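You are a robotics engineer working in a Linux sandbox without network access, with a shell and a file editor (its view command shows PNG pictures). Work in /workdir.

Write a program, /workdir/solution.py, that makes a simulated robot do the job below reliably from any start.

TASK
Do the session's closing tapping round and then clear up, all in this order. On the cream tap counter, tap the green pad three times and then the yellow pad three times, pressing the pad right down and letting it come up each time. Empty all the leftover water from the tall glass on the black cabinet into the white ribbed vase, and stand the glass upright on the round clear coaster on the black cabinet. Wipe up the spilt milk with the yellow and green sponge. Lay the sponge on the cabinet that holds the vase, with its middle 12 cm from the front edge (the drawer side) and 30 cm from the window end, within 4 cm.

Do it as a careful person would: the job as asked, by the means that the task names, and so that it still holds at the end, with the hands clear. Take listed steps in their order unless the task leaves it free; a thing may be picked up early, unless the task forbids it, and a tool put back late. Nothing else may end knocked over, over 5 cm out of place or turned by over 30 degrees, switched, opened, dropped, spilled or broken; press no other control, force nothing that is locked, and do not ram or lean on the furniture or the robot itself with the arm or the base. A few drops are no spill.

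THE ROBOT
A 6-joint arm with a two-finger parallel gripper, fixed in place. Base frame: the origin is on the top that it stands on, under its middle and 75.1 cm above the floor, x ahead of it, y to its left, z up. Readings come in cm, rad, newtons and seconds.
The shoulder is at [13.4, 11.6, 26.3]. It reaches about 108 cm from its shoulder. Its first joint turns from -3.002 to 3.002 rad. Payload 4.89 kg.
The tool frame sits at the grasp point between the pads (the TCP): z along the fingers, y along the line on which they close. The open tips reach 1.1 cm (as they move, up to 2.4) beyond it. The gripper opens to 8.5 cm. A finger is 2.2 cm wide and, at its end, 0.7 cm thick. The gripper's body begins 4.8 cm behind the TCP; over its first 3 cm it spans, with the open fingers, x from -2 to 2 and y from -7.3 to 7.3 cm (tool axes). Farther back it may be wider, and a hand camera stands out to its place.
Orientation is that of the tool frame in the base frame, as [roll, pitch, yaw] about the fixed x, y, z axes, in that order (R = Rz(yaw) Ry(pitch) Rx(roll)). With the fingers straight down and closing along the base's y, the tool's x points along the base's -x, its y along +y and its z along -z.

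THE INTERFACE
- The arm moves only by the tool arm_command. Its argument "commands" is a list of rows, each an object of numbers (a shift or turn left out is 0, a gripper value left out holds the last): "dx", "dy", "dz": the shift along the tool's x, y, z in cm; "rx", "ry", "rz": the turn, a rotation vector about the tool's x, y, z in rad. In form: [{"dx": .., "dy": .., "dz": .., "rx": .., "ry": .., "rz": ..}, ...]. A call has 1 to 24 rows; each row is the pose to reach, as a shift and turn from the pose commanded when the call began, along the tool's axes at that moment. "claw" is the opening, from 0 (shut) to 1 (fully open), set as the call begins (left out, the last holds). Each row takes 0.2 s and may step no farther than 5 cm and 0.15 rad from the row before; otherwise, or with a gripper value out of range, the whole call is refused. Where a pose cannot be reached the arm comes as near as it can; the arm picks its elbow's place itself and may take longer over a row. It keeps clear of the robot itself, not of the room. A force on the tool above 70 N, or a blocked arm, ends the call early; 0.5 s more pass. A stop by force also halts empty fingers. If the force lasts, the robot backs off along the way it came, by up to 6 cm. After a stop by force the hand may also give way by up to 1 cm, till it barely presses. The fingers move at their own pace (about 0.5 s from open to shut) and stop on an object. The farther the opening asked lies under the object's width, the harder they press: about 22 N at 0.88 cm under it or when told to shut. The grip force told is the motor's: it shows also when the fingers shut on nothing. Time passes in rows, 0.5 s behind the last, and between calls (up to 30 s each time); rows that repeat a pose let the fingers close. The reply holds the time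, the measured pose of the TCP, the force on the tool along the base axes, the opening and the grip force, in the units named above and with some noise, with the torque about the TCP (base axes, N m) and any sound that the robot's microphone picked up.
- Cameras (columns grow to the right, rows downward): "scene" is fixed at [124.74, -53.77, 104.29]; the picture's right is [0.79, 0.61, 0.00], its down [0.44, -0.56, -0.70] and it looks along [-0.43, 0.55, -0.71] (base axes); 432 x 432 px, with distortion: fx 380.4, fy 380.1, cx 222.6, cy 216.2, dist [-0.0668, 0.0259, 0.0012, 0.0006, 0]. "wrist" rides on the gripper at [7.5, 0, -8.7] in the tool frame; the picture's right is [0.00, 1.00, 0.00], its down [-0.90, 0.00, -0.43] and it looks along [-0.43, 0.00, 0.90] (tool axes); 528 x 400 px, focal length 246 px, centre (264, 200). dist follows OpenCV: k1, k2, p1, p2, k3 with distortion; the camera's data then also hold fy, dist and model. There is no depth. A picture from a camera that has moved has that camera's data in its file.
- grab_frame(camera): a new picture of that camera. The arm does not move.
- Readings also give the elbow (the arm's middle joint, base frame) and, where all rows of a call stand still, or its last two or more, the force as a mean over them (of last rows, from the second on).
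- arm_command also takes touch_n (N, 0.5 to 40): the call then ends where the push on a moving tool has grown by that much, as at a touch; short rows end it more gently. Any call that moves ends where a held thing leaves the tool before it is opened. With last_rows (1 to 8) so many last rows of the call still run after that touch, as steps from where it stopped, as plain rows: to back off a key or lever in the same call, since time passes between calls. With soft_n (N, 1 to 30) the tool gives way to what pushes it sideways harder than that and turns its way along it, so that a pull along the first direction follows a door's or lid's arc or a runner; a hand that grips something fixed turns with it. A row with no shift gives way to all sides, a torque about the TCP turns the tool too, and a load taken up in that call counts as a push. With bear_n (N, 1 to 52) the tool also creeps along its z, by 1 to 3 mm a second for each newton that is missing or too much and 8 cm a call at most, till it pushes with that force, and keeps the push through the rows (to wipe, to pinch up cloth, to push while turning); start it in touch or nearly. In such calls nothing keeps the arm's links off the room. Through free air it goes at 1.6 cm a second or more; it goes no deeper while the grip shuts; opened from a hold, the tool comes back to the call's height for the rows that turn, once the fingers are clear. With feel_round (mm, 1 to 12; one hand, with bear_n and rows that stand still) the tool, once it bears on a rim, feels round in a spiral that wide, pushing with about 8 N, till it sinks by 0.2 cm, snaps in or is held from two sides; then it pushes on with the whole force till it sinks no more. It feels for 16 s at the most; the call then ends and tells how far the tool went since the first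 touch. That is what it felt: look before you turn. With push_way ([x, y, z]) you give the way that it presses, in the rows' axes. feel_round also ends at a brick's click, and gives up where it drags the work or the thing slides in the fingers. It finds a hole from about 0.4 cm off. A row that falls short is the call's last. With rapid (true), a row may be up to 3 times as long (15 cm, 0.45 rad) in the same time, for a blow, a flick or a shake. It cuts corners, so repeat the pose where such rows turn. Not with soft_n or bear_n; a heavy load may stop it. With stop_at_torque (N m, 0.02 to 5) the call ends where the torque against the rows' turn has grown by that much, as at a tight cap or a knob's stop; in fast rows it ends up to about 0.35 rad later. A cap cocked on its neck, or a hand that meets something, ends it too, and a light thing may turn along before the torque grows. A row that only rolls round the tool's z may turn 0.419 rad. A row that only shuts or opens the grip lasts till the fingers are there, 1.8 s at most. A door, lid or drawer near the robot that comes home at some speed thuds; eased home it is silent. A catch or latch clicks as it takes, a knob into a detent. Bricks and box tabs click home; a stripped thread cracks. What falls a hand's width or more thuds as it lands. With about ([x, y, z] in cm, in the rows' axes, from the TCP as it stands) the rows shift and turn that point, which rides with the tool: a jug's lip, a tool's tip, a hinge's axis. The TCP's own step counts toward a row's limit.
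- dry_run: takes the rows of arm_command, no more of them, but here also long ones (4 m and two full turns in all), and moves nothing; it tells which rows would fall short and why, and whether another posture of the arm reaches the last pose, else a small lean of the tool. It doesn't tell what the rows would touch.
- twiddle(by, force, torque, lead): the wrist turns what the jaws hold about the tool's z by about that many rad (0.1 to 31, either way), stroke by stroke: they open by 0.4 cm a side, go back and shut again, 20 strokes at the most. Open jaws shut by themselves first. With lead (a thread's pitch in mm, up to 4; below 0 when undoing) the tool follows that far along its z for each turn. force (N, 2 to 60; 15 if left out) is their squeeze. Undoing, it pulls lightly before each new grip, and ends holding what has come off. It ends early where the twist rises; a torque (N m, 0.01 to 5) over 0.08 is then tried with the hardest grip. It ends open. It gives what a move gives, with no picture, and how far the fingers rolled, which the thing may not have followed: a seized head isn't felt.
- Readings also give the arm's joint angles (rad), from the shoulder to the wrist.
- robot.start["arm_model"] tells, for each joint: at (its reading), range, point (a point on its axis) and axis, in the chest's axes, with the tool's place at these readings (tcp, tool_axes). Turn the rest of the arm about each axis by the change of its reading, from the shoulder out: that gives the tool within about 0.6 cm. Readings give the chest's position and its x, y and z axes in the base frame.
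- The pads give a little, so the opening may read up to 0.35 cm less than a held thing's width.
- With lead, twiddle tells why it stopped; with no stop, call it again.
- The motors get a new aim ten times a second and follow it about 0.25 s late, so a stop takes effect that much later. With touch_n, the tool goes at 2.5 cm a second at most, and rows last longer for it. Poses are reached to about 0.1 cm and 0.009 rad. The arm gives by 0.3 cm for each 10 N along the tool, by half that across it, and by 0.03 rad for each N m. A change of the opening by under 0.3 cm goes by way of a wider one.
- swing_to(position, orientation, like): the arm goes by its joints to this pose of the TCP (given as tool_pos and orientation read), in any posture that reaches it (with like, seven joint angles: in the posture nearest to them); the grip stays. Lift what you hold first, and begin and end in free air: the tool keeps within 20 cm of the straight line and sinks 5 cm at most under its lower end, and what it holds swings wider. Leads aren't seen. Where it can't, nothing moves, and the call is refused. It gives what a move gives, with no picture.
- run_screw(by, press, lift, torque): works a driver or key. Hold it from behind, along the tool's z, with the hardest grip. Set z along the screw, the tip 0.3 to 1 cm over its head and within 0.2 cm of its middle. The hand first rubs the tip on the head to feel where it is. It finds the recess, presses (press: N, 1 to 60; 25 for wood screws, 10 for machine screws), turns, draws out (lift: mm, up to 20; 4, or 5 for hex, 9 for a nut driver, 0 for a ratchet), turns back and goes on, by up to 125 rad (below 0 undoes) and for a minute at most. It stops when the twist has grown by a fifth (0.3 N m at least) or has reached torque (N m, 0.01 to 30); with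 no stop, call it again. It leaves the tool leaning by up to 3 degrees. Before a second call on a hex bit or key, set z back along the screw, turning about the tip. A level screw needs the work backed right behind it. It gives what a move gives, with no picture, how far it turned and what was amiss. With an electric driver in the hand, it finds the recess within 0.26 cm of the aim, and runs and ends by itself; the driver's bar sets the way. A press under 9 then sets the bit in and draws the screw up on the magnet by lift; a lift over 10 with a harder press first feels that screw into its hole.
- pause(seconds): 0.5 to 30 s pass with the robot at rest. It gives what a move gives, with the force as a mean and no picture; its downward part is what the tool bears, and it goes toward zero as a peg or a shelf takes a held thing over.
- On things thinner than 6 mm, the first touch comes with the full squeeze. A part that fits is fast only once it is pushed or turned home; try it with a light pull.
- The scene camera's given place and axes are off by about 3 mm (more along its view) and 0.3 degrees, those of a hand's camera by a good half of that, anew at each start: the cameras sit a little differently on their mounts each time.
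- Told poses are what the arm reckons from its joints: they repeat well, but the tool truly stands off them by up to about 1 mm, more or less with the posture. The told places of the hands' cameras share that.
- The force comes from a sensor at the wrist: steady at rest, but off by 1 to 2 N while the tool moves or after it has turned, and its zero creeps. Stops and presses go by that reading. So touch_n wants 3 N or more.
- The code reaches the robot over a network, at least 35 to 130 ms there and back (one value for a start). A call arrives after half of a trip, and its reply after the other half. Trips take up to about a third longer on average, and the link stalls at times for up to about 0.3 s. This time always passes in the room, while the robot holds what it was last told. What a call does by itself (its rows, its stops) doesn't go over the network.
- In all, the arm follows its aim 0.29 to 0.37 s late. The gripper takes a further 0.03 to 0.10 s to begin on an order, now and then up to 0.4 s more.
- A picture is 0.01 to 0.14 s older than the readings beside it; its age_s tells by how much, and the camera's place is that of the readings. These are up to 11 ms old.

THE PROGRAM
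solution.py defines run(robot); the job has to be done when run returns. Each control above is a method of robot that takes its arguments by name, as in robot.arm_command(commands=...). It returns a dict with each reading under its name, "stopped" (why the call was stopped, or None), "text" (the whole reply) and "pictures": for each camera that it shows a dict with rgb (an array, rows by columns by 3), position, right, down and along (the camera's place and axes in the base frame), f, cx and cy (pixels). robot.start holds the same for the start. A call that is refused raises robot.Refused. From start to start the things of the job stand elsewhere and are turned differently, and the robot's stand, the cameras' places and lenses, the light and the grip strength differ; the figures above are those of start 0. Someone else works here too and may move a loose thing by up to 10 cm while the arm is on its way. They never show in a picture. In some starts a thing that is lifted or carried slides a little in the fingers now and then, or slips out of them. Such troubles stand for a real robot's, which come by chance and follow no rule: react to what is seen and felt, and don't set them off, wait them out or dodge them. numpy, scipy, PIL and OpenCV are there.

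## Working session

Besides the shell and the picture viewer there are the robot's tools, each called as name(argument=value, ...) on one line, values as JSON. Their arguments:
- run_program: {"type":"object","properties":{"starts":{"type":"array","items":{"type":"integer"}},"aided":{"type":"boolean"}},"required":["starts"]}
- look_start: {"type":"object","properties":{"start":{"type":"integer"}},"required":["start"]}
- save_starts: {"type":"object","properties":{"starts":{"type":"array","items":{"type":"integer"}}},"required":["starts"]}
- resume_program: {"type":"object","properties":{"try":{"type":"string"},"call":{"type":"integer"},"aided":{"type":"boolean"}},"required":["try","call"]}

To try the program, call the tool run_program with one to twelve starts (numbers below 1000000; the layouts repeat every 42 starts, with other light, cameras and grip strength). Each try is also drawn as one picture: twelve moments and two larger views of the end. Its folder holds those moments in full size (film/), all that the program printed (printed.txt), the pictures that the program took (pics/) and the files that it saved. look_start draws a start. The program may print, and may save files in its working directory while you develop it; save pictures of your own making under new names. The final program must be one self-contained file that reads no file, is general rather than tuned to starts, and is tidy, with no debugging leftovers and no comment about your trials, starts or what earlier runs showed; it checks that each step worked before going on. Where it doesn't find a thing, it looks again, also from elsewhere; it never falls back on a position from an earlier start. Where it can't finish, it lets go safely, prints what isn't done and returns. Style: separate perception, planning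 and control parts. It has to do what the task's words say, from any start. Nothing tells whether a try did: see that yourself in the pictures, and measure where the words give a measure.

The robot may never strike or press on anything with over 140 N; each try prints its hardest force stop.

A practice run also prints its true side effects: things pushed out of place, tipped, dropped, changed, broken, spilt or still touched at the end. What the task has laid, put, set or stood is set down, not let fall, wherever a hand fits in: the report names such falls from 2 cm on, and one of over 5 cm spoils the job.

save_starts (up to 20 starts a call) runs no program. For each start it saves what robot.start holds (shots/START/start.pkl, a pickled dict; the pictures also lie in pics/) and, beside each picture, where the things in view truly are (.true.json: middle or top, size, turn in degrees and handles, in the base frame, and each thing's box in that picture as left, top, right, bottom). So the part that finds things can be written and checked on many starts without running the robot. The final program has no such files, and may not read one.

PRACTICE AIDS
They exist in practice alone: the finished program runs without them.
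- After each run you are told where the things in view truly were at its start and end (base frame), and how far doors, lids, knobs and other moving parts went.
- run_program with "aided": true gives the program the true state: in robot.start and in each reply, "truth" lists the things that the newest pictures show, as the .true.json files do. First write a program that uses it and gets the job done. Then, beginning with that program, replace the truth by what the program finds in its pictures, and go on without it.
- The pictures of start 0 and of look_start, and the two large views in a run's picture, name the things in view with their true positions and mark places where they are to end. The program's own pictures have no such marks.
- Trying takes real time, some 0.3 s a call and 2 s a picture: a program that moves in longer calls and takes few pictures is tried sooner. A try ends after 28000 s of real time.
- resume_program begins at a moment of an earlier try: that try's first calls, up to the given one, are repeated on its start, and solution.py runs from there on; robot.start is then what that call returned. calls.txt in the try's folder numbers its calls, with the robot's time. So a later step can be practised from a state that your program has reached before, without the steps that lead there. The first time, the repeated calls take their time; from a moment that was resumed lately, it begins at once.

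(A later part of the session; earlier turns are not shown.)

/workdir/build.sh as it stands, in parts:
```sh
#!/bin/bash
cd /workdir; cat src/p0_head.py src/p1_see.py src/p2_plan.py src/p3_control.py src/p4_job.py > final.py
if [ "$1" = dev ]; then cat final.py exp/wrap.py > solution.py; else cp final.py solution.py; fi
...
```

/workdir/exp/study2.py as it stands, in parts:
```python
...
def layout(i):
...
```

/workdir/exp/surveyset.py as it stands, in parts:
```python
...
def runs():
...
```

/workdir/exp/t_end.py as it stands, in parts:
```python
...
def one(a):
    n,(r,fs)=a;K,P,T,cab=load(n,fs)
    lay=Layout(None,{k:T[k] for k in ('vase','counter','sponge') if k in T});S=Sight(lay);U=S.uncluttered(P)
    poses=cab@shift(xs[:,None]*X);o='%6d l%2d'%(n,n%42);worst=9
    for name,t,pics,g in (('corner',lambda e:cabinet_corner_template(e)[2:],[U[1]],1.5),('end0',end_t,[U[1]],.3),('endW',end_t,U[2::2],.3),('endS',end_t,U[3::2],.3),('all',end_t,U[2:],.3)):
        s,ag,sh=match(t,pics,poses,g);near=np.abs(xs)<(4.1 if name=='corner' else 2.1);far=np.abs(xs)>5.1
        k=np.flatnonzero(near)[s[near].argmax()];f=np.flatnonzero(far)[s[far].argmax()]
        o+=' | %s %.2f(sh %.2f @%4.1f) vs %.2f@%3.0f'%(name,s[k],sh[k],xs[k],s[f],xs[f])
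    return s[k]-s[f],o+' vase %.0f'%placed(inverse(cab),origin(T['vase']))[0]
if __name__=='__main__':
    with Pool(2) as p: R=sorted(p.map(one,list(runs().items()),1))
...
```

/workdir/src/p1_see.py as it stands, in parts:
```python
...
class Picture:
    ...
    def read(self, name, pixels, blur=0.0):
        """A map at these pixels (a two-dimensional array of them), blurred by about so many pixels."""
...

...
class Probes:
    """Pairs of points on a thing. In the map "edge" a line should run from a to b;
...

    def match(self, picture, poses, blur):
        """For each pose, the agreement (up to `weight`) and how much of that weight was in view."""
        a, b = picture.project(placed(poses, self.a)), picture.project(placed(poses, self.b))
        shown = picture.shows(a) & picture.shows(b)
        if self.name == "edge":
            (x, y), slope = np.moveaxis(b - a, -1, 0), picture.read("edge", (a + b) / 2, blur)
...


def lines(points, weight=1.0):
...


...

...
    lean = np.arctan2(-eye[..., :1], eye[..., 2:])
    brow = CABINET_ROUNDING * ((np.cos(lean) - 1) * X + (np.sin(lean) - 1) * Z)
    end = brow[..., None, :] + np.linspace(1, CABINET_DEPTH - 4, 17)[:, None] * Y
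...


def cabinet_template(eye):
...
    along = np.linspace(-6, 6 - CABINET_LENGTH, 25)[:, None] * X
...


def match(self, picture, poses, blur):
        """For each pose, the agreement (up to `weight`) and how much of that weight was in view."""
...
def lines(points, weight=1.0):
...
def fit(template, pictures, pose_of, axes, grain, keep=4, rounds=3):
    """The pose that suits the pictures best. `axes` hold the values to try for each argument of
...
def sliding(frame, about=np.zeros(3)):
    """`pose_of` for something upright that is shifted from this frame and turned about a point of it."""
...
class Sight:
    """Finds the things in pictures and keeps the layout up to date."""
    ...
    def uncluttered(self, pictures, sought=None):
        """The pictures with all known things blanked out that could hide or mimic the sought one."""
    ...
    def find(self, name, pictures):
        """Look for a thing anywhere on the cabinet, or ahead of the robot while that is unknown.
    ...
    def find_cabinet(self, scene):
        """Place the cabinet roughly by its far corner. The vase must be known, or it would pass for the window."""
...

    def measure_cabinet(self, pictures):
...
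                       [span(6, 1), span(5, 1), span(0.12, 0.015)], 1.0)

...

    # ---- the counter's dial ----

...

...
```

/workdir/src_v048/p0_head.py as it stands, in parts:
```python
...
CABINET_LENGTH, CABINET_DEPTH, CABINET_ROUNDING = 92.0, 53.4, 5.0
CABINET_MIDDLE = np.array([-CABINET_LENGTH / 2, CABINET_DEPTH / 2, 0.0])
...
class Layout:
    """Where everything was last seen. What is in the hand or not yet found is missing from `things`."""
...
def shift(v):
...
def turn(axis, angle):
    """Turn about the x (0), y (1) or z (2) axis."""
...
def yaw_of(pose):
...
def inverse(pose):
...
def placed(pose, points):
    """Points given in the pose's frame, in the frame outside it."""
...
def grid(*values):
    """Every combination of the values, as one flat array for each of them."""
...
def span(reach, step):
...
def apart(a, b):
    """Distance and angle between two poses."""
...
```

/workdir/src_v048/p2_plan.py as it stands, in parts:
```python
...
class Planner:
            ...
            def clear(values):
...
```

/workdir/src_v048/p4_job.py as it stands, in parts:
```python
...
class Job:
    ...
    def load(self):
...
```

View /workdir/tmp/a.png

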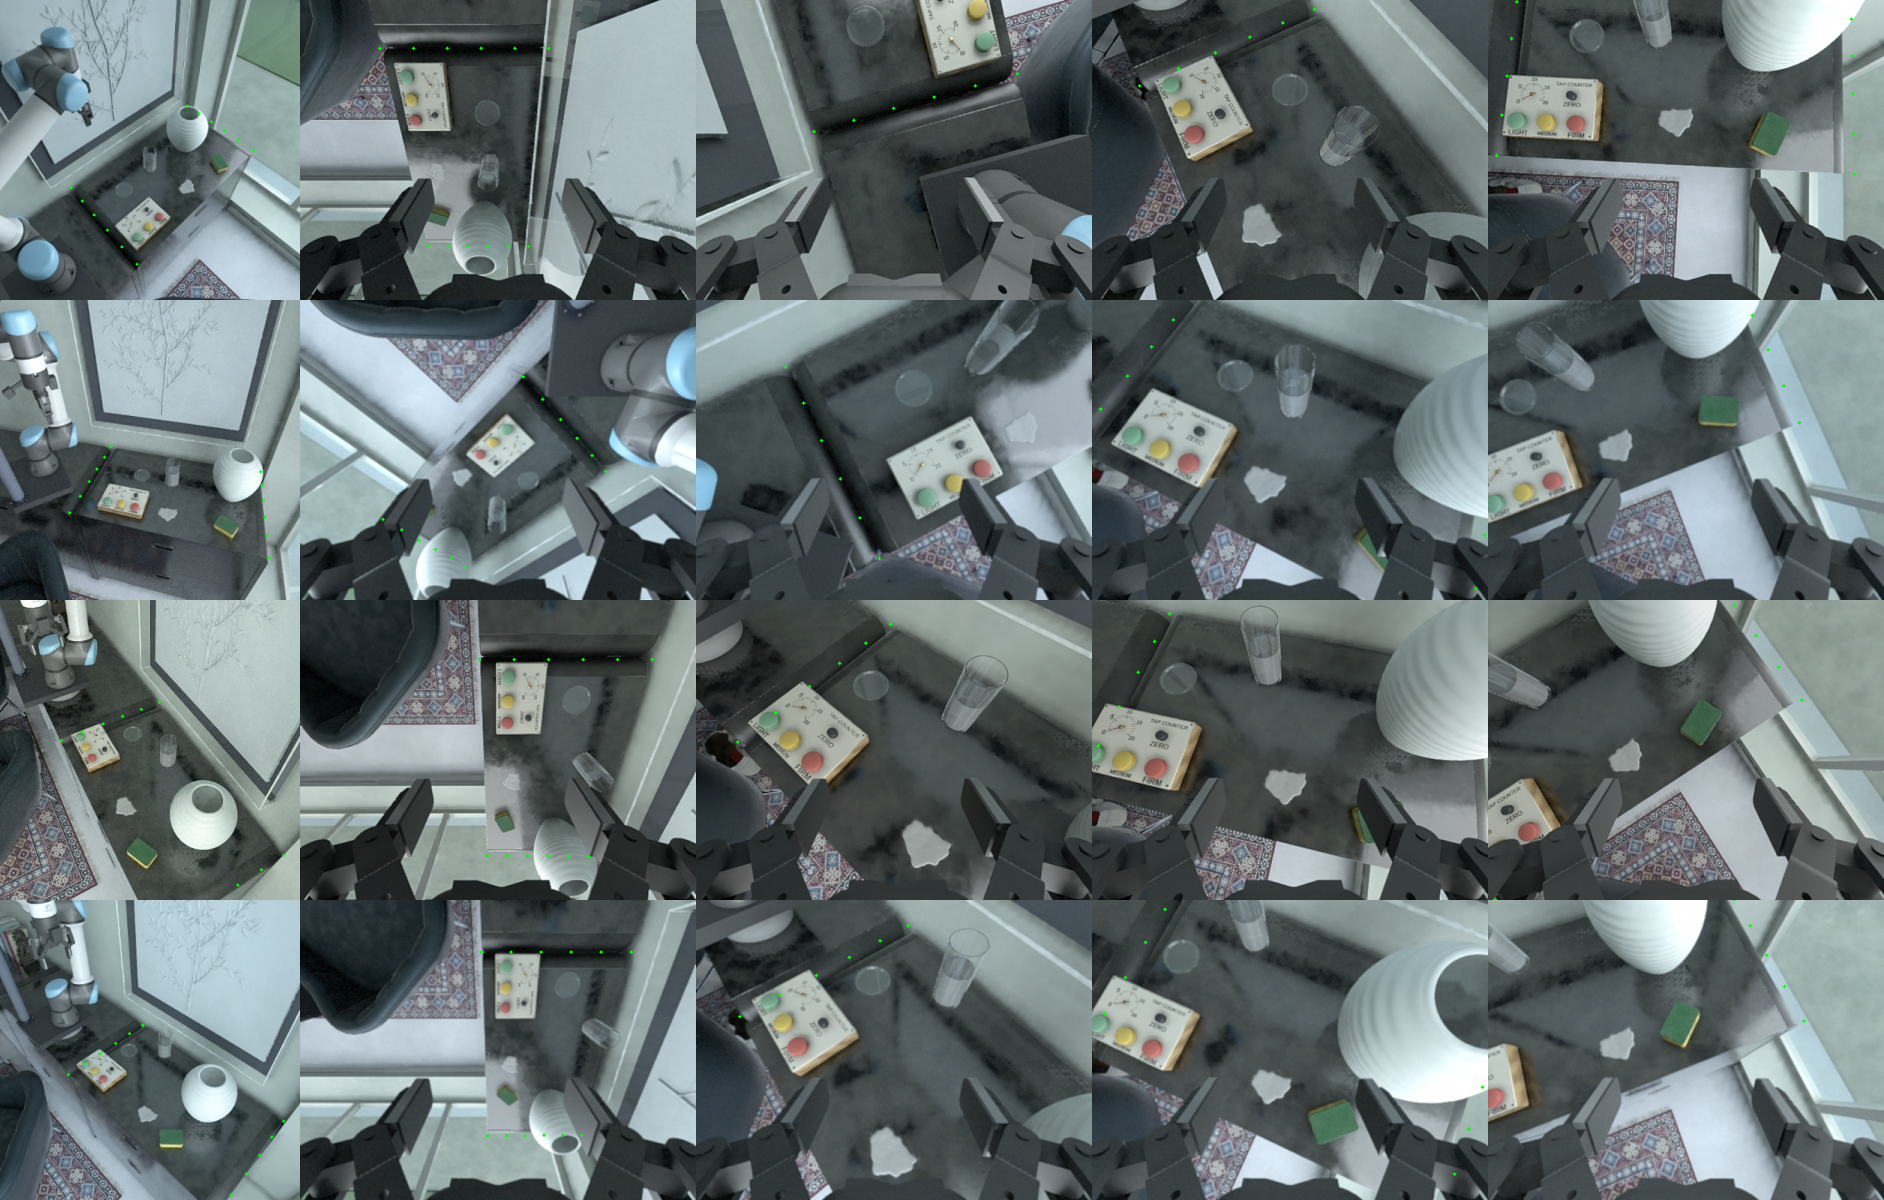

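```bash
cd /workdir && python3 - <<'E'
p='src/p1_see.py';s=open(p).read()
a=s.index('def cabinet_template(eye):');b=s.index('def match(')
s=s[:a]+'''def cabinet_end_template(eye):
    """The outline of the rounded window end."""
    lean = np.arctan2(-eye[..., :1], eye[..., 2:])
    brow = CABINET_ROUNDING * ((np.cos(lean) - 1) * X + (np.sin(lean) - 1) * Z)
    end = brow[..., None, :] + np.linspace(1, CABINET_DEPTH - 4, 17)[:, None] * Y
    return [lines(end, 0.2), Probes("light", end + 0.8 * X, end - 0.8 * X, 0.2, 0.5)]


def cabinet_template(eye):
    """That end, and the front and back edges."""
    along = np.linspace(-6, 6 - CABINET_LENGTH, 25)[:, None] * X
    return cabinet_end_template(eye) + [lines(along, 0.4), lines(along + CABINET_DEPTH * Y, 0.2)]


'''+s[b:]
a=s.index('    def measure_cabinet(self, pictures):');b=s.index("    # ---- the counter's dial ----")
s=s[:a]+'''    def measure_cabinet(self, pictures):
        """Fit its edges. The long ones don't tell where it ends, so the end is sought all along them."""
        def edges_near(pose):
            return fit(cabinet_template, pictures, sliding(pose, CABINET_MIDDLE),
                       [span(6, 1), span(5, 1), span(0.12, 0.015)], 1.0)

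        pictures = self.uncluttered(pictures)
        edges = edges_near(self.layout.cabinet)
        end = fit(cabinet_end_template, pictures, lambda x: edges.pose @ shift(x[..., None] * X), [span(35, 0.5)], 0.5)
        if apart(end.pose, edges.pose)[0] > 1.5:
            edges = edges_near(end.pose)
        self.layout.cabinet = edges.pose if edges.agreement > 0.35 and end.support > 0.15 else None

'''+s[b:]
open(p,'w').write(s)
E
cat > exp/t_cab3.py <<'E'
from exp.surveyset import *
import sys,dev
from multiprocessing import Pool
def one(a):
    n,(r,fs)=a;K,P,T,cab=load(n,fs);F=[];real=dev.fit
    def spy(t,*a,**k):
        f=real(t,*a,**k);F.append((t.__name__,f));return f
    dev.fit=spy
    lay=Layout();S=Sight(lay);o='%6d l%2d'%(n,n%42);row=[]
    try:
        for k in ('vase','counter','sponge'): S.find(k,P[:2])
        F.clear();S.find_cabinet(P[1]);f=F[-1][1];o+=' rough %s ag %.2f'%(err(f.pose,cab),f.agreement);row+=[np.abs(err(f.pose,cab)),f.agreement]
        U=S.uncluttered([P[1]]);yaw,x,y=grid(span(1.5, 0.05), np.arange(80.0, 170.0, 3.0), np.arange(-50.0, 10.0, 3.0))
        ps=turn(2, yaw) @ shift(x[..., None] * X + y[..., None] * Y);d=inverse(cab)@ps
        far=(np.abs(yaw_of(d))>0.12)|(np.abs(placed(d,np.array([-46,53.4,0]))[:,1]-53.4)>5)
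        s,ag,sh=match(cabinet_corner_template,U,ps[far],3.0);k=s.argmax();o+=' sup %.2f rival %.2f/%.2f'%(f.support,s[k],ag[k]);row+=[f.support-s[k],ag[k]]
        for pics in (P[:2],P[2:]):
            F.clear();S.measure_cabinet(pics);e=[f for t,f in F if 'end' in t][0];f=[f for t,f in F if 'end' not in t][-1]
            o+=' | %s ag %.2f end %.2f%s'%(err(f.pose,cab),f.agreement,e.support,' REFIT'*(len(F)>2));row+=[np.abs(err(f.pose,cab)),f.agreement,e.support]
    except Exception as e: o+=' EXC %r'%e
    dev.fit=real
    return o,row
if __name__=='__main__':
    with Pool(2) as p: R=p.map(one,list(runs().items()),1)
    open('tmp/cab3.txt','w').write('\n'.join(o for o,_ in R))
    for o,row in R:
        if 'REFIT' in o or 'EXC' in o or row[1]<0.8 or row[2]<0.08 or row[6]<0.22 or row[4].max()>2.5 or row[7].max()>1.5: print(o)
    G=[np.hstack(r) for _,r in R if len(r)==10];print(len(G),len(R));print(np.min(G,0).round(2));print(np.max(G,0).round(2))
E
time ./py exp/t_cab3.py
```

```text
     7 l 7 rough [-4.2  1.5 -2.1] ag 0.85 EXC error("OpenCV(4.12.0) /io/opencv/modules/imgproc/src/imgwarp.cpp:1713: error: (-215:Assertion failed) dst.cols < SHRT_MAX && dst.rows < SHRT_MAX && src.cols < SHRT_MAX && src.rows < SHRT_MAX in function 'remap'\n")
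     8 l 8 rough [-0.4  0.6 -0.7] ag 0.92 EXC error("OpenCV(4.12.0) /io/opencv/modules/imgproc/src/imgwarp.cpp:1713: error: (-215:Assertion failed) dst.cols < SHRT_MAX && dst.rows < SHRT_MAX && src.cols < SHRT_MAX && src.rows < SHRT_MAX in function 'remap'\n")
     9 l 9 rough [ 0.3 -0.  -1.4] ag 0.86 EXC error("OpenCV(4.12.0) /io/opencv/modules/imgproc/src/imgwarp.cpp:1713: error: (-215:Assertion failed) dst.cols < SHRT_MAX && dst.rows < SHRT_MAX && src.cols < SHRT_MAX && src.rows < SHRT_MAX in function 'remap'\n")
    10 l10 rough [1.2 3.7 2.9] ag 0.87 EXC error("OpenCV(4.12.0) /io/opencv/modules/imgproc/src/imgwarp.cpp:1713: error: (-215:Assertion failed) dst.cols < SHRT_MAX && dst.rows < SHRT_MAX && src.cols < SHRT_MAX && src.rows < SHRT_MAX in function 'remap'\n")
    11 l11 rough [2.3 5.3 0.7] ag 0.91 EXC error("OpenCV(4.12.0) /io/opencv/modules/imgproc/src/imgwarp.cpp:1713: error: (-215:Assertion failed) dst.cols < SHRT_MAX && dst.rows < SHRT_MAX && src.cols < SHRT_MAX && src.rows < SHRT_MAX in function 'remap'\n")
    13 l13 rough [-0.2  1.7  0. ] ag 0.91 EXC error("OpenCV(4.12.0) /io/opencv/modules/imgproc/src/imgwarp.cpp:1713: error: (-215:Assertion failed) dst.cols < SHRT_MAX && dst.rows < SHRT_MAX && src.cols < SHRT_MAX && src.rows < SHRT_MAX in function 'remap'\n")
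    19 l19 rough [ 0.3  1.9 -0.1] ag 0.94 EXC error("OpenCV(4.12.0) /io/opencv/modules/imgproc/src/imgwarp.cpp:1713: error: (-215:Assertion failed) dst.cols < SHRT_MAX && dst.rows < SHRT_MAX && src.cols < SHRT_MAX && src.rows < SHRT_MAX in function 'remap'\n")
    25 l25 rough [ 2.4  1.8 -0.8] ag 0.90 EXC error("OpenCV(4.12.0) /io/opencv/modules/imgproc/src/imgwarp.cpp:1713: error: (-215:Assertion failed) dst.cols < SHRT_MAX && dst.rows < SHRT_MAX && src.cols < SHRT_MAX && src.rows < SHRT_MAX in function 'remap'\n")
    34 l34 rough [-2.  -1.9 -2.9] ag 0.90 EXC error("OpenCV(4.12.0) /io/opencv/modules/imgproc/src/imgwarp.cpp:1713: error: (-215:Assertion failed) dst.cols < SHRT_MAX && dst.rows < SHRT_MAX && src.cols < SHRT_MAX && src.rows < SHRT_MAX in function 'remap'\n")
    40 l40 rough [1.2 4.4 2.9] ag 0.92 EXC error("OpenCV(4.12.0) /io/opencv/modules/imgproc/src/imgwarp.cpp:1713: error: (-215:Assertion failed) dst.cols < SHRT_MAX && dst.rows < SHRT_MAX && src.cols < SHRT_MAX && src.rows < SHRT_MAX in function 'remap'\n")
    41 l41 rough [-1.1  2.8  1.3] ag 0.93 EXC error("OpenCV(4.12.0) /io/opencv/modules/imgproc/src/imgwarp.cpp:1713: error: (-215:Assertion failed) dst.cols < SHRT_MAX && dst.rows < SHRT_MAX && src.cols < SHRT_MAX && src.rows < SHRT_MAX in function 'remap'\n")
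    56 l14 rough [-0.9  3.2  0. ] ag 0.93 EXC error("OpenCV(4.12.0) /io/opencv/modules/imgproc/src/imgwarp.cpp:1713: error: (-215:Assertion failed) dst.cols < SHRT_MAX && dst.rows < SHRT_MAX && src.cols < SHRT_MAX && src.rows < SHRT_MAX in function 'remap'\n")
    57 l15 rough [ 0.6 -0.6  0. ] ag 0.92 EXC error("OpenCV(4.12.0) /io/opencv/modules/imgproc/src/imgwarp.cpp:1713: error: (-215:Assertion failed) dst.cols < SHRT_MAX && dst.rows < SHRT_MAX && src.cols < SHRT_MAX && src.rows < SHRT_MAX in function 'remap'\n")
    59 l17 rough [1.  4.9 0.7] ag 0.91 EXC error("OpenCV(4.12.0) /io/opencv/modules/imgproc/src/imgwarp.cpp:1713: error: (-215:Assertion failed) dst.cols < SHRT_MAX && dst.rows < SHRT_MAX && src.cols < SHRT_MAX && src.rows < SHRT_MAX in function 'remap'\n")
    60 l18 rough [-2.6  1.5 -1.4] ag 0.92 EXC error("OpenCV(4.12.0) /io/opencv/modules/imgproc/src/imgwarp.cpp:1713: error: (-215:Assertion failed) dst.cols < SHRT_MAX && dst.rows < SHRT_MAX && src.cols < SHRT_MAX && src.rows < SHRT_MAX in function 'remap'\n")
    61 l19 rough [ 1.1  4.9 -0.1] ag 0.88 EXC error("OpenCV(4.12.0) /io/opencv/modules/imgproc/src/imgwarp.cpp:1713: error: (-215:Assertion failed) dst.cols < SHRT_MAX && dst.rows < SHRT_MAX && src.cols < SHRT_MAX && src.rows < SHRT_MAX in function 'remap'\n")
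    62 l20 rough [0.9 4.2 1.4] ag 0.91 EXC error("OpenCV(4.12.0) /io/opencv/modules/imgproc/src/imgwarp.cpp:1713: error: (-215:Assertion failed) dst.cols < SHRT_MAX && dst.rows < SHRT_MAX && src.cols < SHRT_MAX && src.rows < SHRT_MAX in function 'remap'\n")
    65 l23 rough [2.8 3.2 0. ] ag 0.95 EXC error("OpenCV(4.12.0) /io/opencv/modules/imgproc/src/imgwarp.cpp:1713: error: (-215:Assertion failed) dst.cols < SHRT_MAX && dst.rows < SHRT_MAX && src.cols < SHRT_MAX && src.rows < SHRT_MAX in function 'remap'\n")
    67 l25 rough [-0.5  1.9 -0.1] ag 0.93 EXC error("OpenCV(4.12.0) /io/opencv/modules/imgproc/src/imgwarp.cpp:1713: error: (-215:Assertion failed) dst.cols < SHRT_MAX && dst.rows < SHRT_MAX && src.cols < SHRT_MAX && src.rows < SHRT_MAX in function 'remap'\n")
    71 l29 rough [-3.4 -2.9 -3.6] ag 0.89 EXC error("OpenCV(4.12.0) /io/opencv/modules/imgproc/src/imgwarp.cpp:1713: error: (-215:Assertion failed) dst.cols < SHRT_MAX && dst.rows < SHRT_MAX && src.cols < SHRT_MAX && src.rows < SHRT_MAX in function 'remap'\n")
    82 l40 rough [1.5 2.6 0.7] ag 0.91 EXC error("OpenCV(4.12.0) /io/opencv/modules/imgproc/src/imgwarp.cpp:1713: error: (-215:Assertion failed) dst.cols < SHRT_MAX && dst.rows < SHRT_MAX && src.cols < SHRT_MAX && src.rows < SHRT_MAX in function 'remap'\n")
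     1 l 1 rough [ 1.  -2.6 -2.9] ag 0.86 EXC error("OpenCV(4.12.0) /io/opencv/modules/imgproc/src/imgwarp.cpp:1713: error: (-215:Assertion failed) dst.cols < SHRT_MAX && dst.rows < SHRT_MAX && src.cols < SHRT_MAX && src.rows < SHRT_MAX in function 'remap'\n")
    17 l17 rough [-1.5  3.1  2.9] ag 0.91 EXC error("OpenCV(4.12.0) /io/opencv/modules/imgproc/src/imgwarp.cpp:1713: error: (-215:Assertion failed) dst.cols < SHRT_MAX && dst.rows < SHRT_MAX && src.cols < SHRT_MAX && src.rows < SHRT_MAX in function 'remap'\n")
    20 l20 rough [0.8 0.3 0.7] ag 0.91 EXC error("OpenCV(4.12.0) /io/opencv/modules/imgproc/src/imgwarp.cpp:1713: error: (-215:Assertion failed) dst.cols < SHRT_MAX && dst.rows < SHRT_MAX && src.cols < SHRT_MAX && src.rows < SHRT_MAX in function 'remap'\n")
    29 l29 rough [-0.1 -0.7 -2.1] ag 0.89 EXC error("OpenCV(4.12.0) /io/opencv/modules/imgproc/src/imgwarp.cpp:1713: error: (-215:Assertion failed) dst.cols < SHRT_MAX && dst.rows < SHRT_MAX && src.cols < SHRT_MAX && src.rows < SHRT_MAX in function 'remap'\n")
    35 l35 rough [-1.3  5.3  2.1] ag 0.86 EXC error("OpenCV(4.12.0) /io/opencv/modules/imgproc/src/imgwarp.cpp:1713: error: (-215:Assertion failed) dst.cols < SHRT_MAX && dst.rows < SHRT_MAX && src.cols < SHRT_MAX && src.rows < SHRT_MAX in function 'remap'\n")
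    37 l37 rough [ 1.1  1.2 -1.4] ag 0.91 EXC error("OpenCV(4.12.0) /io/opencv/modules/imgproc/src/imgwarp.cpp:1713: error: (-215:Assertion failed) dst.cols < SHRT_MAX && dst.rows < SHRT_MAX && src.cols < SHRT_MAX && src.rows < SHRT_MAX in function 'remap'\n")
    52 l10 rough [-3.2  5.   3.6] ag 0.87 EXC error("OpenCV(4.12.0) /io/opencv/modules/imgproc/src/imgwarp.cpp:1713: error: (-215:Assertion failed) dst.cols < SHRT_MAX && dst.rows < SHRT_MAX && src.cols < SHRT_MAX && src.rows < SHRT_MAX in function 'remap'\n")
    14 l14 rough [2.2 4.1 0.7] ag 0.92 EXC error("OpenCV(4.12.0) /io/opencv/modules/imgproc/src/imgwarp.cpp:1713: error: (-215:Assertion failed) dst.cols < SHRT_MAX && dst.rows < SHRT_MAX && src.cols < SHRT_MAX && src.rows < SHRT_MAX in function 'remap'\n")
    22 l22 rough [-1.1  1.4 -0.7] ag 0.93 EXC error("OpenCV(4.12.0) /io/opencv/modules/imgproc/src/imgwarp.cpp:1713: error: (-215:Assertion failed) dst.cols < SHRT_MAX && dst.rows < SHRT_MAX && src.cols < SHRT_MAX && src.rows < SHRT_MAX in function 'remap'\n")
  1008 l 0 rough [-1.8  0.9 -0.7] ag 0.94 EXC error("OpenCV(4.12.0) /io/opencv/modules/imgproc/src/imgwarp.cpp:1713: error: (-215:Assertion failed) dst.cols < SHRT_MAX && dst.rows < SHRT_MAX && src.cols < SHRT_MAX && src.rows < SHRT_MAX in function 'remap'\n")
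  1109 l17 rough [0.6 3.  2.1] ag 0.90 EXC error("OpenCV(4.12.0) /io/opencv/modules/imgproc/src/imgwarp.cpp:1713: error: (-215:Assertion failed) dst.cols < SHRT_MAX && dst.rows < SHRT_MAX && src.cols < SHRT_MAX && src.rows < SHRT_MAX in function 'remap'\n")
  1210 l34 rough [-3.5  5.5  4.3] ag 0.86 EXC error("OpenCV(4.12.0) /io/opencv/modules/imgproc/src/imgwarp.cpp:1713: error: (-215:Assertion failed) dst.cols < SHRT_MAX && dst.rows < SHRT_MAX && src.cols < SHRT_MAX && src.rows < SHRT_MAX in function 'remap'\n")
  1311 l 9 rough [0.6 0.9 0. ] ag 0.90 EXC error("OpenCV(4.12.0) /io/opencv/modules/imgproc/src/imgwarp.cpp:1713: error: (-215:Assertion failed) dst.cols < SHRT_MAX && dst.rows < SHRT_MAX && src.cols < SHRT_MAX && src.rows < SHRT_MAX in function 'remap'\n")
  1412 l26 rough [-0.4  2.9  0. ] ag 0.93 EXC error("OpenCV(4.12.0) /io/opencv/modules/imgproc/src/imgwarp.cpp:1713: error: (-215:Assertion failed) dst.cols < SHRT_MAX && dst.rows < SHRT_MAX && src.cols < SHRT_MAX && src.rows < SHRT_MAX in function 'remap'\n")
  1513 l 1 rough [4.1 1.4 0. ] ag 0.92 EXC error("OpenCV(4.12.0) /io/opencv/modules/imgproc/src/imgwarp.cpp:1713: error: (-215:Assertion failed) dst.cols < SHRT_MAX && dst.rows < SHRT_MAX && src.cols < SHRT_MAX && src.rows < SHRT_MAX in function 'remap'\n")
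  1614 l18 rough [-1.4  4.1  1.4] ag 0.86 EXC error("OpenCV(4.12.0) /io/opencv/modules/imgproc/src/imgwarp.cpp:1713: error: (-215:Assertion failed) dst.cols < SHRT_MAX && dst.rows < SHRT_MAX && src.cols < SHRT_MAX && src.rows < SHRT_MAX in function 'remap'\n")
  1715 l35 rough [-6.6 -4.4 -2.9] ag 0.85 EXC error("OpenCV(4.12.0) /io/opencv/modules/imgproc/src/imgwarp.cpp:1713: error: (-215:Assertion failed) dst.cols < SHRT_MAX && dst.rows < SHRT_MAX && src.cols < SHRT_MAX && src.rows < SHRT_MAX in function 'remap'\n")
  1816 l10 rough [-0.7 -2.5 -2.9] ag 0.87 EXC error("OpenCV(4.12.0) /io/opencv/modules/imgproc/src/imgwarp.cpp:1713: error: (-215:Assertion failed) dst.cols < SHRT_MAX && dst.rows < SHRT_MAX && src.cols < SHRT_MAX && src.rows < SHRT_MAX in function 'remap'\n")
  1917 l27 rough [2.1 0.9 0. ] ag 0.92 EXC error("OpenCV(4.12.0) /io/opencv/modules/imgproc/src/imgwarp.cpp:1713: error: (-215:Assertion failed) dst.cols < SHRT_MAX && dst.rows < SHRT_MAX && src.cols < SHRT_MAX && src.rows < SHRT_MAX in function 'remap'\n")
  2018 l 2 rough [ 1.1  0.7 -1.4] ag 0.88 EXC error("OpenCV(4.12.0) /io/opencv/modules/imgproc/src/imgwarp.cpp:1713: error: (-215:Assertion failed) dst.cols < SHRT_MAX && dst.rows < SHRT_MAX && src.cols < SHRT_MAX && src.rows < SHRT_MAX in function 'remap'\n")
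  2119 l19 rough [-3.4  3.4  2.7] ag 0.87 EXC error("OpenCV(4.12.0) /io/opencv/modules/imgproc/src/imgwarp.cpp:1713: error: (-215:Assertion failed) dst.cols < SHRT_MAX && dst.rows < SHRT_MAX && src.cols < SHRT_MAX && src.rows < SHRT_MAX in function 'remap'\n")
158311 l13 rough [3.7 1.9 0.7] ag 0.91 EXC error("OpenCV(4.12.0) /io/opencv/modules/imgproc/src/imgwarp.cpp:1713: error: (-215:Assertion failed) dst.cols < SHRT_MAX && dst.rows < SHRT_MAX && src.cols < SHRT_MAX && src.rows < SHRT_MAX in function 'remap'\n")
218370 l12 rough [3.  3.9 1.4] ag 0.92 EXC error("OpenCV(4.12.0) /io/opencv/modules/imgproc/src/imgwarp.cpp:1713: error: (-215:Assertion failed) dst.cols < SHRT_MAX && dst.rows < SHRT_MAX && src.cols < SHRT_MAX && src.rows < SHRT_MAX in function 'remap'\n")
341858 l20 rough [3.8 1.1 0.7] ag 0.91 EXC error("OpenCV(4.12.0) /io/opencv/modules/imgproc/src/imgwarp.cpp:1713: error: (-215:Assertion failed) dst.cols < SHRT_MAX && dst.rows < SHRT_MAX && src.cols < SHRT_MAX && src.rows < SHRT_MAX in function 'remap'\n")
345248 l 8 rough [ 1.7 -0.3 -1.4] ag 0.88 EXC error("OpenCV(4.12.0) /io/opencv/modules/imgproc/src/imgwarp.cpp:1713: error: (-215:Assertion failed) dst.cols < SHRT_MAX && dst.rows < SHRT_MAX && src.cols < SHRT_MAX && src.rows < SHRT_MAX in function 'remap'\n")
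354063 l 3 rough [5.8 5.8 3.6] ag 0.92 EXC error("OpenCV(4.12.0) /io/opencv/modules/imgproc/src/imgwarp.cpp:1713: error: (-215:Assertion failed) dst.cols < SHRT_MAX && dst.rows < SHRT_MAX && src.cols < SHRT_MAX && src.rows < SHRT_MAX in function 'remap'\n")
 42426 l 6 rough [-1.2 -1.7 -2.9] ag 0.88 EXC error("OpenCV(4.12.0) /io/opencv/modules/imgproc/src/imgwarp.cpp:1713: error: (-215:Assertion failed) dst.cols < SHRT_MAX && dst.rows < SHRT_MAX && src.cols < SHRT_MAX && src.rows < SHRT_MAX in function 'remap'\n")
495940 l 4 rough [-2.7  0.  -1.4] ag 0.95 EXC error("OpenCV(4.12.0) /io/opencv/modules/imgproc/src/imgwarp.cpp:1713: error: (-215:Assertion failed) dst.cols < SHRT_MAX && dst.rows < SHRT_MAX && src.cols < SHRT_MAX && src.rows < SHRT_MAX in function 'remap'\n")
514179 l15 rough [-2.4  3.2  0. ] ag 0.92 EXC error("OpenCV(4.12.0) /io/opencv/modules/imgproc/src/imgwarp.cpp:1713: error: (-215:Assertion failed) dst.cols < SHRT_MAX && dst.rows < SHRT_MAX && src.cols < SHRT_MAX && src.rows < SHRT_MAX in function 'remap'\n")
643321 l 7 rough [-3.8  4.   0.7] ag 0.89 EXC error("OpenCV(4.12.0) /io/opencv/modules/imgproc/src/imgwarp.cpp:1713: error: (-215:Assertion failed) dst.cols < SHRT_MAX && dst.rows < SHRT_MAX && src.cols < SHRT_MAX && src.rows < SHRT_MAX in function 'remap'\n")
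648076 l16 rough [-2.3 -1.  -3.6] ag 0.90 EXC error("OpenCV(4.12.0) /io/opencv/modules/imgproc/src/imgwarp.cpp:1713: error: (-215:Assertion failed) dst.cols < SHRT_MAX && dst.rows < SHRT_MAX && src.cols < SHRT_MAX && src.rows < SHRT_MAX in function 'remap'\n")
731981 l 5 rough [-1.   1.6 -0.7] ag 0.88 EXC error("OpenCV(4.12.0) /io/opencv/modules/imgproc/src/imgwarp.cpp:1713: error: (-215:Assertion failed) dst.cols < SHRT_MAX && dst.rows < SHRT_MAX && src.cols < SHRT_MAX && src.rows < SHRT_MAX in function 'remap'\n")
 73889 l11 rough [ 0.4  0.6 -0.7] ag 0.94 EXC error("OpenCV(4.12.0) /io/opencv/modules/imgproc/src/imgwarp.cpp:1713: error: (-215:Assertion failed) dst.cols < SHRT_MAX && dst.rows < SHRT_MAX && src.cols < SHRT_MAX && src.rows < SHRT_MAX in function 'remap'\n")
142866 l24 rough [2.  3.3 0.7] ag 0.92 EXC error("OpenCV(4.12.0) /io/opencv/modules/imgproc/src/imgwarp.cpp:1713: error: (-215:Assertion failed) dst.cols < SHRT_MAX && dst.rows < SHRT_MAX && src.cols < SHRT_MAX && src.rows < SHRT_MAX in function 'remap'\n")
 20567 l29 rough [4.2 2.6 0.7] ag 0.88 EXC error("OpenCV(4.12.0) /io/opencv/modules/imgproc/src/imgwarp.cpp:1713: error: (-215:Assertion failed) dst.cols < SHRT_MAX && dst.rows < SHRT_MAX && src.cols < SHRT_MAX && src.rows < SHRT_MAX in function 'remap'\n")
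< truncated lines 58-82 >
....rows < SHRT_MAX && src.cols < SHRT_MAX && src.rows < SHRT_MAX in function 'remap'\n")
159174 l36 rough [ 1.5  1.7 -0.7] ag 0.85 EXC error("OpenCV(4.12.0) /io/opencv/modules/imgproc/src/imgwarp.cpp:1713: error: (-215:Assertion failed) dst.cols < SHRT_MAX && dst.rows < SHRT_MAX && src.cols < SHRT_MAX && src.rows < SHRT_MAX in function 'remap'\n")
386843 l23 rough [1.8 3.6 2.1] ag 0.94 EXC error("OpenCV(4.12.0) /io/opencv/modules/imgproc/src/imgwarp.cpp:1713: error: (-215:Assertion failed) dst.cols < SHRT_MAX && dst.rows < SHRT_MAX && src.cols < SHRT_MAX && src.rows < SHRT_MAX in function 'remap'\n")
465211 l19 rough [ 2.5  2.6 -0.1] ag 0.93 EXC error("OpenCV(4.12.0) /io/opencv/modules/imgproc/src/imgwarp.cpp:1713: error: (-215:Assertion failed) dst.cols < SHRT_MAX && dst.rows < SHRT_MAX && src.cols < SHRT_MAX && src.rows < SHRT_MAX in function 'remap'\n")
624688 l22 rough [1.4 4.2 2.9] ag 0.94 EXC error("OpenCV(4.12.0) /io/opencv/modules/imgproc/src/imgwarp.cpp:1713: error: (-215:Assertion failed) dst.cols < SHRT_MAX && dst.rows < SHRT_MAX && src.cols < SHRT_MAX && src.rows < SHRT_MAX in function 'remap'\n")
647370 l24 rough [-2.8  0.9 -0.7] ag 0.91 EXC error("OpenCV(4.12.0) /io/opencv/modules/imgproc/src/imgwarp.cpp:1713: error: (-215:Assertion failed) dst.cols < SHRT_MAX && dst.rows < SHRT_MAX && src.cols < SHRT_MAX && src.rows < SHRT_MAX in function 'remap'\n")
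752980 l 4 rough [0.9 3.4 1.4] ag 0.93 EXC error("OpenCV(4.12.0) /io/opencv/modules/imgproc/src/imgwarp.cpp:1713: error: (-215:Assertion failed) dst.cols < SHRT_MAX && dst.rows < SHRT_MAX && src.cols < SHRT_MAX && src.rows < SHRT_MAX in function 'remap'\n")
806554 l28 rough [-2.5  1.6 -0.7] ag 0.92 EXC error("OpenCV(4.12.0) /io/opencv/modules/imgproc/src/imgwarp.cpp:1713: error: (-215:Assertion failed) dst.cols < SHRT_MAX && dst.rows < SHRT_MAX && src.cols < SHRT_MAX && src.rows < SHRT_MAX in function 'remap'\n")
875585 l11 rough [-0.3  4.3 -0.7] ag 0.92 EXC error("OpenCV(4.12.0) /io/opencv/modules/imgproc/src/imgwarp.cpp:1713: error: (-215:Assertion failed) dst.cols < SHRT_MAX && dst.rows < SHRT_MAX && src.cols < SHRT_MAX && src.rows < SHRT_MAX in function 'remap'\n")
179773 l13 rough [-1.9  5.   2.9] ag 0.89 EXC error("OpenCV(4.12.0) /io/opencv/modules/imgproc/src/imgwarp.cpp:1713: error: (-215:Assertion failed) dst.cols < SHRT_MAX && dst.rows < SHRT_MAX && src.cols < SHRT_MAX && src.rows < SHRT_MAX in function 'remap'\n")
314227 l25 rough [-5.5  0.4  0.6] ag 0.91 EXC error("OpenCV(4.12.0) /io/opencv/modules/imgproc/src/imgwarp.cpp:1713: error: (-215:Assertion failed) dst.cols < SHRT_MAX && dst.rows < SHRT_MAX && src.cols < SHRT_MAX && src.rows < SHRT_MAX in function 'remap'\n")
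353650 l10 rough [-2.8  1.1  1.4] ag 0.84 EXC error("OpenCV(4.12.0) /io/opencv/modules/imgproc/src/imgwarp.cpp:1713: error: (-215:Assertion failed) dst.cols < SHRT_MAX && dst.rows < SHRT_MAX && src.cols < SHRT_MAX && src.rows < SHRT_MAX in function 'remap'\n")
496244 l14 rough [3.6 5.5 3.6] ag 0.92 EXC error("OpenCV(4.12.0) /io/opencv/modules/imgproc/src/imgwarp.cpp:1713: error: (-215:Assertion failed) dst.cols < SHRT_MAX && dst.rows < SHRT_MAX && src.cols < SHRT_MAX && src.rows < SHRT_MAX in function 'remap'\n")
568709 l29 rough [-3.6 -0.6 -0.7] ag 0.84 EXC error("OpenCV(4.12.0) /io/opencv/modules/imgproc/src/imgwarp.cpp:1713: error: (-215:Assertion failed) dst.cols < SHRT_MAX && dst.rows < SHRT_MAX && src.cols < SHRT_MAX && src.rows < SHRT_MAX in function 'remap'\n")
741629 l35 rough [-0.6 -0.8 -0.7] ag 0.93 EXC error("OpenCV(4.12.0) /io/opencv/modules/imgproc/src/imgwarp.cpp:1713: error: (-215:Assertion failed) dst.cols < SHRT_MAX && dst.rows < SHRT_MAX && src.cols < SHRT_MAX && src.rows < SHRT_MAX in function 'remap'\n")
743356 l40 rough [-0.7 -1.  -2.9] ag 0.91 EXC error("OpenCV(4.12.0) /io/opencv/modules/imgproc/src/imgwarp.cpp:1713: error: (-215:Assertion failed) dst.cols < SHRT_MAX && dst.rows < SHRT_MAX && src.cols < SHRT_MAX && src.rows < SHRT_MAX in function 'remap'\n")
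772339 l 1 rough [ 3.7  2.  -1.4] ag 0.91 EXC error("OpenCV(4.12.0) /io/opencv/modules/imgproc/src/imgwarp.cpp:1713: error: (-215:Assertion failed) dst.cols < SHRT_MAX && dst.rows < SHRT_MAX && src.cols < SHRT_MAX && src.rows < SHRT_MAX in function 'remap'\n")
800767 l37 rough [3.1 1.2 0. ] ag 0.91 EXC error("OpenCV(4.12.0) /io/opencv/modules/imgproc/src/imgwarp.cpp:1713: error: (-215:Assertion failed) dst.cols < SHRT_MAX && dst.rows < SHRT_MAX && src.cols < SHRT_MAX && src.rows < SHRT_MAX in function 'remap'\n")
814256 l 2 rough [2.5 4.4 2.1] ag 0.93 EXC error("OpenCV(4.12.0) /io/opencv/modules/imgproc/src/imgwarp.cpp:1713: error: (-215:Assertion failed) dst.cols < SHRT_MAX && dst.rows < SHRT_MAX && src.cols < SHRT_MAX && src.rows < SHRT_MAX in function 'remap'\n")
846051 l 3 rough [1.6 5.4 2.1] ag 0.86 EXC error("OpenCV(4.12.0) /io/opencv/modules/imgproc/src/imgwarp.cpp:1713: error: (-215:Assertion failed) dst.cols < SHRT_MAX && dst.rows < SHRT_MAX && src.cols < SHRT_MAX && src.rows < SHRT_MAX in function 'remap'\n")
 90208 l34 rough [0.4 2.1 1.4] ag 0.92 EXC error("OpenCV(4.12.0) /io/opencv/modules/imgproc/src/imgwarp.cpp:1713: error: (-215:Assertion failed) dst.cols < SHRT_MAX && dst.rows < SHRT_MAX && src.cols < SHRT_MAX && src.rows < SHRT_MAX in function 'remap'\n")
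202991 l 5 rough [-0.8  4.1  0.7] ag 0.94 EXC error("OpenCV(4.12.0) /io/opencv/modules/imgproc/src/imgwarp.cpp:1713: error: (-215:Assertion failed) dst.cols < SHRT_MAX && dst.rows < SHRT_MAX && src.cols < SHRT_MAX && src.rows < SHRT_MAX in function 'remap'\n")
 30224 l26 rough [-1.5  0.6 -1.4] ag 0.87 EXC error("OpenCV(4.12.0) /io/opencv/modules/imgproc/src/imgwarp.cpp:1713: error: (-215:Assertion failed) dst.cols < SHRT_MAX && dst.rows < SHRT_MAX && src.cols < SHRT_MAX && src.rows < SHRT_MAX in function 'remap'\n")
505382 l38 rough [3.2 5.1 2.1] ag 0.94 EXC error("OpenCV(4.12.0) /io/opencv/modules/imgproc/src/imgwarp.cpp:1713: error: (-215:Assertion failed) dst.cols < SHRT_MAX && dst.rows < SHRT_MAX && src.cols < SHRT_MAX && src.rows < SHRT_MAX in function 'remap'\n")
541539 l33 rough [-5.  -3.3 -2.9] ag 0.89 EXC error("OpenCV(4.12.0) /io/opencv/modules/imgproc/src/imgwarp.cpp:1713: error: (-215:Assertion failed) dst.cols < SHRT_MAX && dst.rows < SHRT_MAX && src.cols < SHRT_MAX && src.rows < SHRT_MAX in function 'remap'\n")
566712 l 6 rough [-3.1 -0.8 -1.4] ag 0.90 EXC error("OpenCV(4.12.0) /io/opencv/modules/imgproc/src/imgwarp.cpp:1713: error: (-215:Assertion failed) dst.cols < SHRT_MAX && dst.rows < SHRT_MAX && src.cols < SHRT_MAX && src.rows < SHRT_MAX in function 'remap'\n")
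608274 l30 rough [-0.8  3.3  0.7] ag 0.92 EXC error("OpenCV(4.12.0) /io/opencv/modules/imgproc/src/imgwarp.cpp:1713: error: (-215:Assertion failed) dst.cols < SHRT_MAX && dst.rows < SHRT_MAX && src.cols < SHRT_MAX && src.rows < SHRT_MAX in function 'remap'\n")
 60931 l31 rough [-3.7 -2.3 -3.6] ag 0.80 EXC error("OpenCV(4.12.0) /io/opencv/modules/imgproc/src/imgwarp.cpp:1713: error: (-215:Assertion failed) dst.cols < SHRT_MAX && dst.rows < SHRT_MAX && src.cols < SHRT_MAX && src.rows < SHRT_MAX in function 'remap'\n")
662591 l41 rough [-1.  -1.6 -1.6] ag 0.89 EXC error("OpenCV(4.12.0) /io/opencv/modules/imgproc/src/imgwarp.cpp:1713: error: (-215:Assertion failed) dst.cols < SHRT_MAX && dst.rows < SHRT_MAX && src.cols < SHRT_MAX && src.rows < SHRT_MAX in function 'remap'\n")
 66873 l 9 rough [-1.2 -2.2 -1.4] ag 0.88 EXC error("OpenCV(4.12.0) /io/opencv/modules/imgproc/src/imgwarp.cpp:1713: error: (-215:Assertion failed) dst.cols < SHRT_MAX && dst.rows < SHRT_MAX && src.cols < SHRT_MAX && src.rows < SHRT_MAX in function 'remap'\n")
694959 l27 rough [-2.1 -0.2 -2.9] ag 0.87 EXC error("OpenCV(4.12.0) /io/opencv/modules/imgproc/src/imgwarp.cpp:1713: error: (-215:Assertion failed) dst.cols < SHRT_MAX && dst.rows < SHRT_MAX && src.cols < SHRT_MAX && src.rows < SHRT_MAX in function 'remap'\n")
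 84470 l 8 rough [ 1.7 -1.1 -1.4] ag 0.89 EXC error("OpenCV(4.12.0) /io/opencv/modules/imgproc/src/imgwarp.cpp:1713: error: (-215:Assertion failed) dst.cols < SHRT_MAX && dst.rows < SHRT_MAX && src.cols < SHRT_MAX && src.rows < SHRT_MAX in function 'remap'\n")
883008 l 0 rough [-0.  -1.1 -3.6] ag 0.90 EXC error("OpenCV(4.12.0) /io/opencv/modules/imgproc/src/imgwarp.cpp:1713: error: (-215:Assertion failed) dst.cols < SHRT_MAX && dst.rows < SHRT_MAX && src.cols < SHRT_MAX && src.rows < SHRT_MAX in function 'remap'\n")
174329 l29 rough [1.4 3.3 1.4] ag 0.86 EXC error("OpenCV(4.12.0) /io/opencv/modules/imgproc/src/imgwarp.cpp:1713: error: (-215:Assertion failed) dst.cols < SHRT_MAX && dst.rows < SHRT_MAX && src.cols < SHRT_MAX && src.rows < SHRT_MAX in function 'remap'\n")
212617 l13 rough [ 5.1 -0.5  0. ] ag 0.91 EXC error("OpenCV(4.12.0) /io/opencv/modules/imgproc/src/imgwarp.cpp:1713: error: (-215:Assertion failed) dst.cols < SHRT_MAX && dst.rows < SHRT_MAX && src.cols < SHRT_MAX && src.rows < SHRT_MAX in function 'remap'\n")
298461 l 9 rough [ 3.3 -0.1 -1.4] ag 0.91 EXC error("OpenCV(4.12.0) /io/opencv/modules/imgproc/src/imgwarp.cpp:1713: error: (-215:Assertion failed) dst.cols < SHRT_MAX && dst.rows < SHRT_MAX && src.cols < SHRT_MAX && src.rows < SHRT_MAX in function 'remap'\n")
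350111 l41 rough [-2.5 -4.4 -5.1] ag 0.88 EXC error("OpenCV(4.12.0) /io/opencv/modules/imgproc/src/imgwarp.cpp:1713: error: (-215:Assertion failed) dst.cols < SHRT_MAX && dst.rows < SHRT_MAX && src.cols < SHRT_MAX && src.rows < SHRT_MAX in function 'remap'\n")
364055 l41 rough [-1.1  2.8  1.3] ag 0.91 EXC error("OpenCV(4.12.0) /io/opencv/modules/imgproc/src/imgwarp.cpp:1713: error: (-215:Assertion failed) dst.cols < SHRT_MAX && dst.rows < SHRT_MAX && src.cols < SHRT_MAX && src.rows < SHRT_MAX in function 'remap'\n")
448603 l 1 rough [-2.7 -4.  -5.7] ag 0.89 EXC error("OpenCV(4.12.0) /io/opencv/modules/imgproc/src/imgwarp.cpp:1713: error: (-215:Assertion failed) dst.cols < SHRT_MAX && dst.rows < SHRT_MAX && src.cols < SHRT_MAX && src.rows < SHRT_MAX in function 'remap'\n")
566861 l29 rough [0.3 0.9 0. ] ag 0.86 EXC error("OpenCV(4.12.0) /io/opencv/modules/imgproc/src/imgwarp.cpp:1713: error: (-215:Assertion failed) dst.cols < SHRT_MAX && dst.rows < SHRT_MAX && src.cols < SHRT_MAX && src.rows < SHRT_MAX in function 'remap'\n")
730038 l36 rough [ 2.7  0.1 -2.1] ag 0.88 EXC error("OpenCV(4.12.0) /io/opencv/modules/imgproc/src/imgwarp.cpp:1713: error: (-215:Assertion failed) dst.cols < SHRT_MAX && dst.rows < SHRT_MAX && src.cols < SHRT_MAX && src.rows < SHRT_MAX in function 'remap'\n")
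848067 l 3 rough [-4.9 -3.8 -2.1] ag 0.84 EXC error("OpenCV(4.12.0) /io/opencv/modules/imgproc/src/imgwarp.cpp:1713: error: (-215:Assertion failed) dst.cols < SHRT_MAX && dst.rows < SHRT_MAX && src.cols < SHRT_MAX && src.rows < SHRT_MAX in function 'remap'\n")
927538 l10 rough [ 3.3 -0.9 -1.4] ag 0.89 EXC error("OpenCV(4.12.0) /io/opencv/modules/imgproc/src/imgwarp.cpp:1713: error: (-215:Assertion failed) dst.cols < SHRT_MAX && dst.rows < SHRT_MAX && src.cols < SHRT_MAX && src.rows < SHRT_MAX in function 'remap'\n")
961341 l 3 rough [-2.2  2.2  1.4] ag 0.88 EXC error("OpenCV(4.12.0) /io/opencv/modules/imgproc/src/imgwarp.cpp:1713: error: (-215:Assertion failed) dst.cols < SHRT_MAX && dst.rows < SHRT_MAX && src.cols < SHRT_MAX && src.rows < SHRT_MAX in function 'remap'\n")
307451 l11 rough [-3.7  1.5  0.7] ag 0.90 EXC error("OpenCV(4.12.0) /io/opencv/modules/imgproc/src/imgwarp.cpp:1713: error: (-215:Assertion failed) dst.cols < SHRT_MAX && dst.rows < SHRT_MAX && src.cols < SHRT_MAX && src.rows < SHRT_MAX in function 'remap'\n")
311796 l30 rough [-0.6  4.2  1.4] ag 0.89 EXC error("OpenCV(4.12.0) /io/opencv/modules/imgproc/src/imgwarp.cpp:1713: error: (-215:Assertion failed) dst.cols < SHRT_MAX && dst.rows < SHRT_MAX && src.cols < SHRT_MAX && src.rows < SHRT_MAX in function 'remap'\n")
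515128 l40 rough [-3.1 -4.6 -2.9] ag 0.90 EXC error("OpenCV(4.12.0) /io/opencv/modules/imgproc/src/imgwarp.cpp:1713: error: (-215:Assertion failed) dst.cols < SHRT_MAX && dst.rows < SHRT_MAX && src.cols < SHRT_MAX && src.rows < SHRT_MAX in function 'remap'\n")
520166 l38 rough [-2.5  0.1 -0.7] ag 0.95 EXC error("OpenCV(4.12.0) /io/opencv/modules/imgproc/src/imgwarp.cpp:1713: error: (-215:Assertion failed) dst.cols < SHRT_MAX && dst.rows < SHRT_MAX && src.cols < SHRT_MAX && src.rows < SHRT_MAX in function 'remap'\n")
697668 l 6 rough [-1.9  2.2  0. ] ag 0.92 EXC error("OpenCV(4.12.0) /io/opencv/modules/imgproc/src/imgwarp.cpp:1713: error: (-215:Assertion failed) dst.cols < SHRT_MAX && dst.rows < SHRT_MAX && src.cols < SHRT_MAX && src.rows < SHRT_MAX in function 'remap'\n")
741522 l12 rough [-16.    3.1   2.9] ag 0.82 EXC error("OpenCV(4.12.0) /io/opencv/modules/imgproc/src/imgwarp.cpp:1713: error: (-215:Assertion failed) dst.cols < SHRT_MAX && dst.rows < SHRT_MAX && src.cols < SHRT_MAX && src.rows < SHRT_MAX in function 'remap'\n")
766085 l 5 rough [-1.   2.4 -0.7] ag 0.95 EXC error("OpenCV(4.12.0) /io/opencv/modules/imgproc/src/imgwarp.cpp:1713: error: (-215:Assertion failed) dst.cols < SHRT_MAX && dst.rows < SHRT_MAX && src.cols < SHRT_MAX && src.rows < SHRT_MAX in function 'remap'\n")
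896096 l26 rough [-2.6 -4.  -5. ] ag 0.87 EXC error("OpenCV(4.12.0) /io/opencv/modules/imgproc/src/imgwarp.cpp:1713: error: (-215:Assertion failed) dst.cols < SHRT_MAX && dst.rows < SHRT_MAX && src.cols < SHRT_MAX && src.rows < SHRT_MAX in function 'remap'\n")
908310 l18 rough [-1.4  3.4  1.4] ag 0.85 EXC error("OpenCV(4.12.0) /io/opencv/modules/imgproc/src/imgwarp.cpp:1713: error: (-215:Assertion failed) dst.cols < SHRT_MAX && dst.rows < SHRT_MAX && src.cols < SHRT_MAX && src.rows < SHRT_MAX in function 'remap'\n")
909003 l39 rough [3.3 2.4 0. ] ag 0.94 EXC error("OpenCV(4.12.0) /io/opencv/modules/imgproc/src/imgwarp.cpp:1713: error: (-215:Assertion failed) dst.cols < SHRT_MAX && dst.rows < SHRT_MAX && src.cols < SHRT_MAX && src.rows < SHRT_MAX in function 'remap'\n")
959392 l28 rough [-0.9  2.4  0. ] ag 0.92 EXC error("OpenCV(4.12.0) /io/opencv/modules/imgproc/src/imgwarp.cpp:1713: error: (-215:Assertion failed) dst.cols < SHRT_MAX && dst.rows < SHRT_MAX && src.cols < SHRT_MAX && src.rows < SHRT_MAX in function 'remap'\n")
982657 l25 rough [-0.3  4.2  0.6] ag 0.94 EXC error("OpenCV(4.12.0) /io/opencv/modules/imgproc/src/imgwarp.cpp:1713: error: (-215:Assertion failed) dst.cols < SHRT_MAX && dst.rows < SHRT_MAX && src.cols < SHRT_MAX && src.rows < SHRT_MAX in function 'remap'\n")
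0 136Traceback (most recent call last):
  File "/workdir/exp/t_cab3.py", line 28, in <module>
    G=[np.hstack(r) for _,r in R if len(r)==10];print(len(G),len(R));print(np.min(G,0).round(2));print(np.max(G,0).round(2))
                                                                           ~~~~~~^^^^^
    return _wrapreduction(a, np.minimum, 'min', axis, None, out,
                          keepdims=keepdims, initial=initial, where=where)
    return ufunc.reduce(obj, axis, dtype, out, **passkwargs)
           ~~~~~~~~~~~~^^^^^^^^^^^^^^^^^^^^^^^^^^^^^^^^^^^^^
ValueError: zero-size array to reduction operation minimum which has no identity

real	4m31.778s
user	8m49.307s
sys	0m5.996s
```

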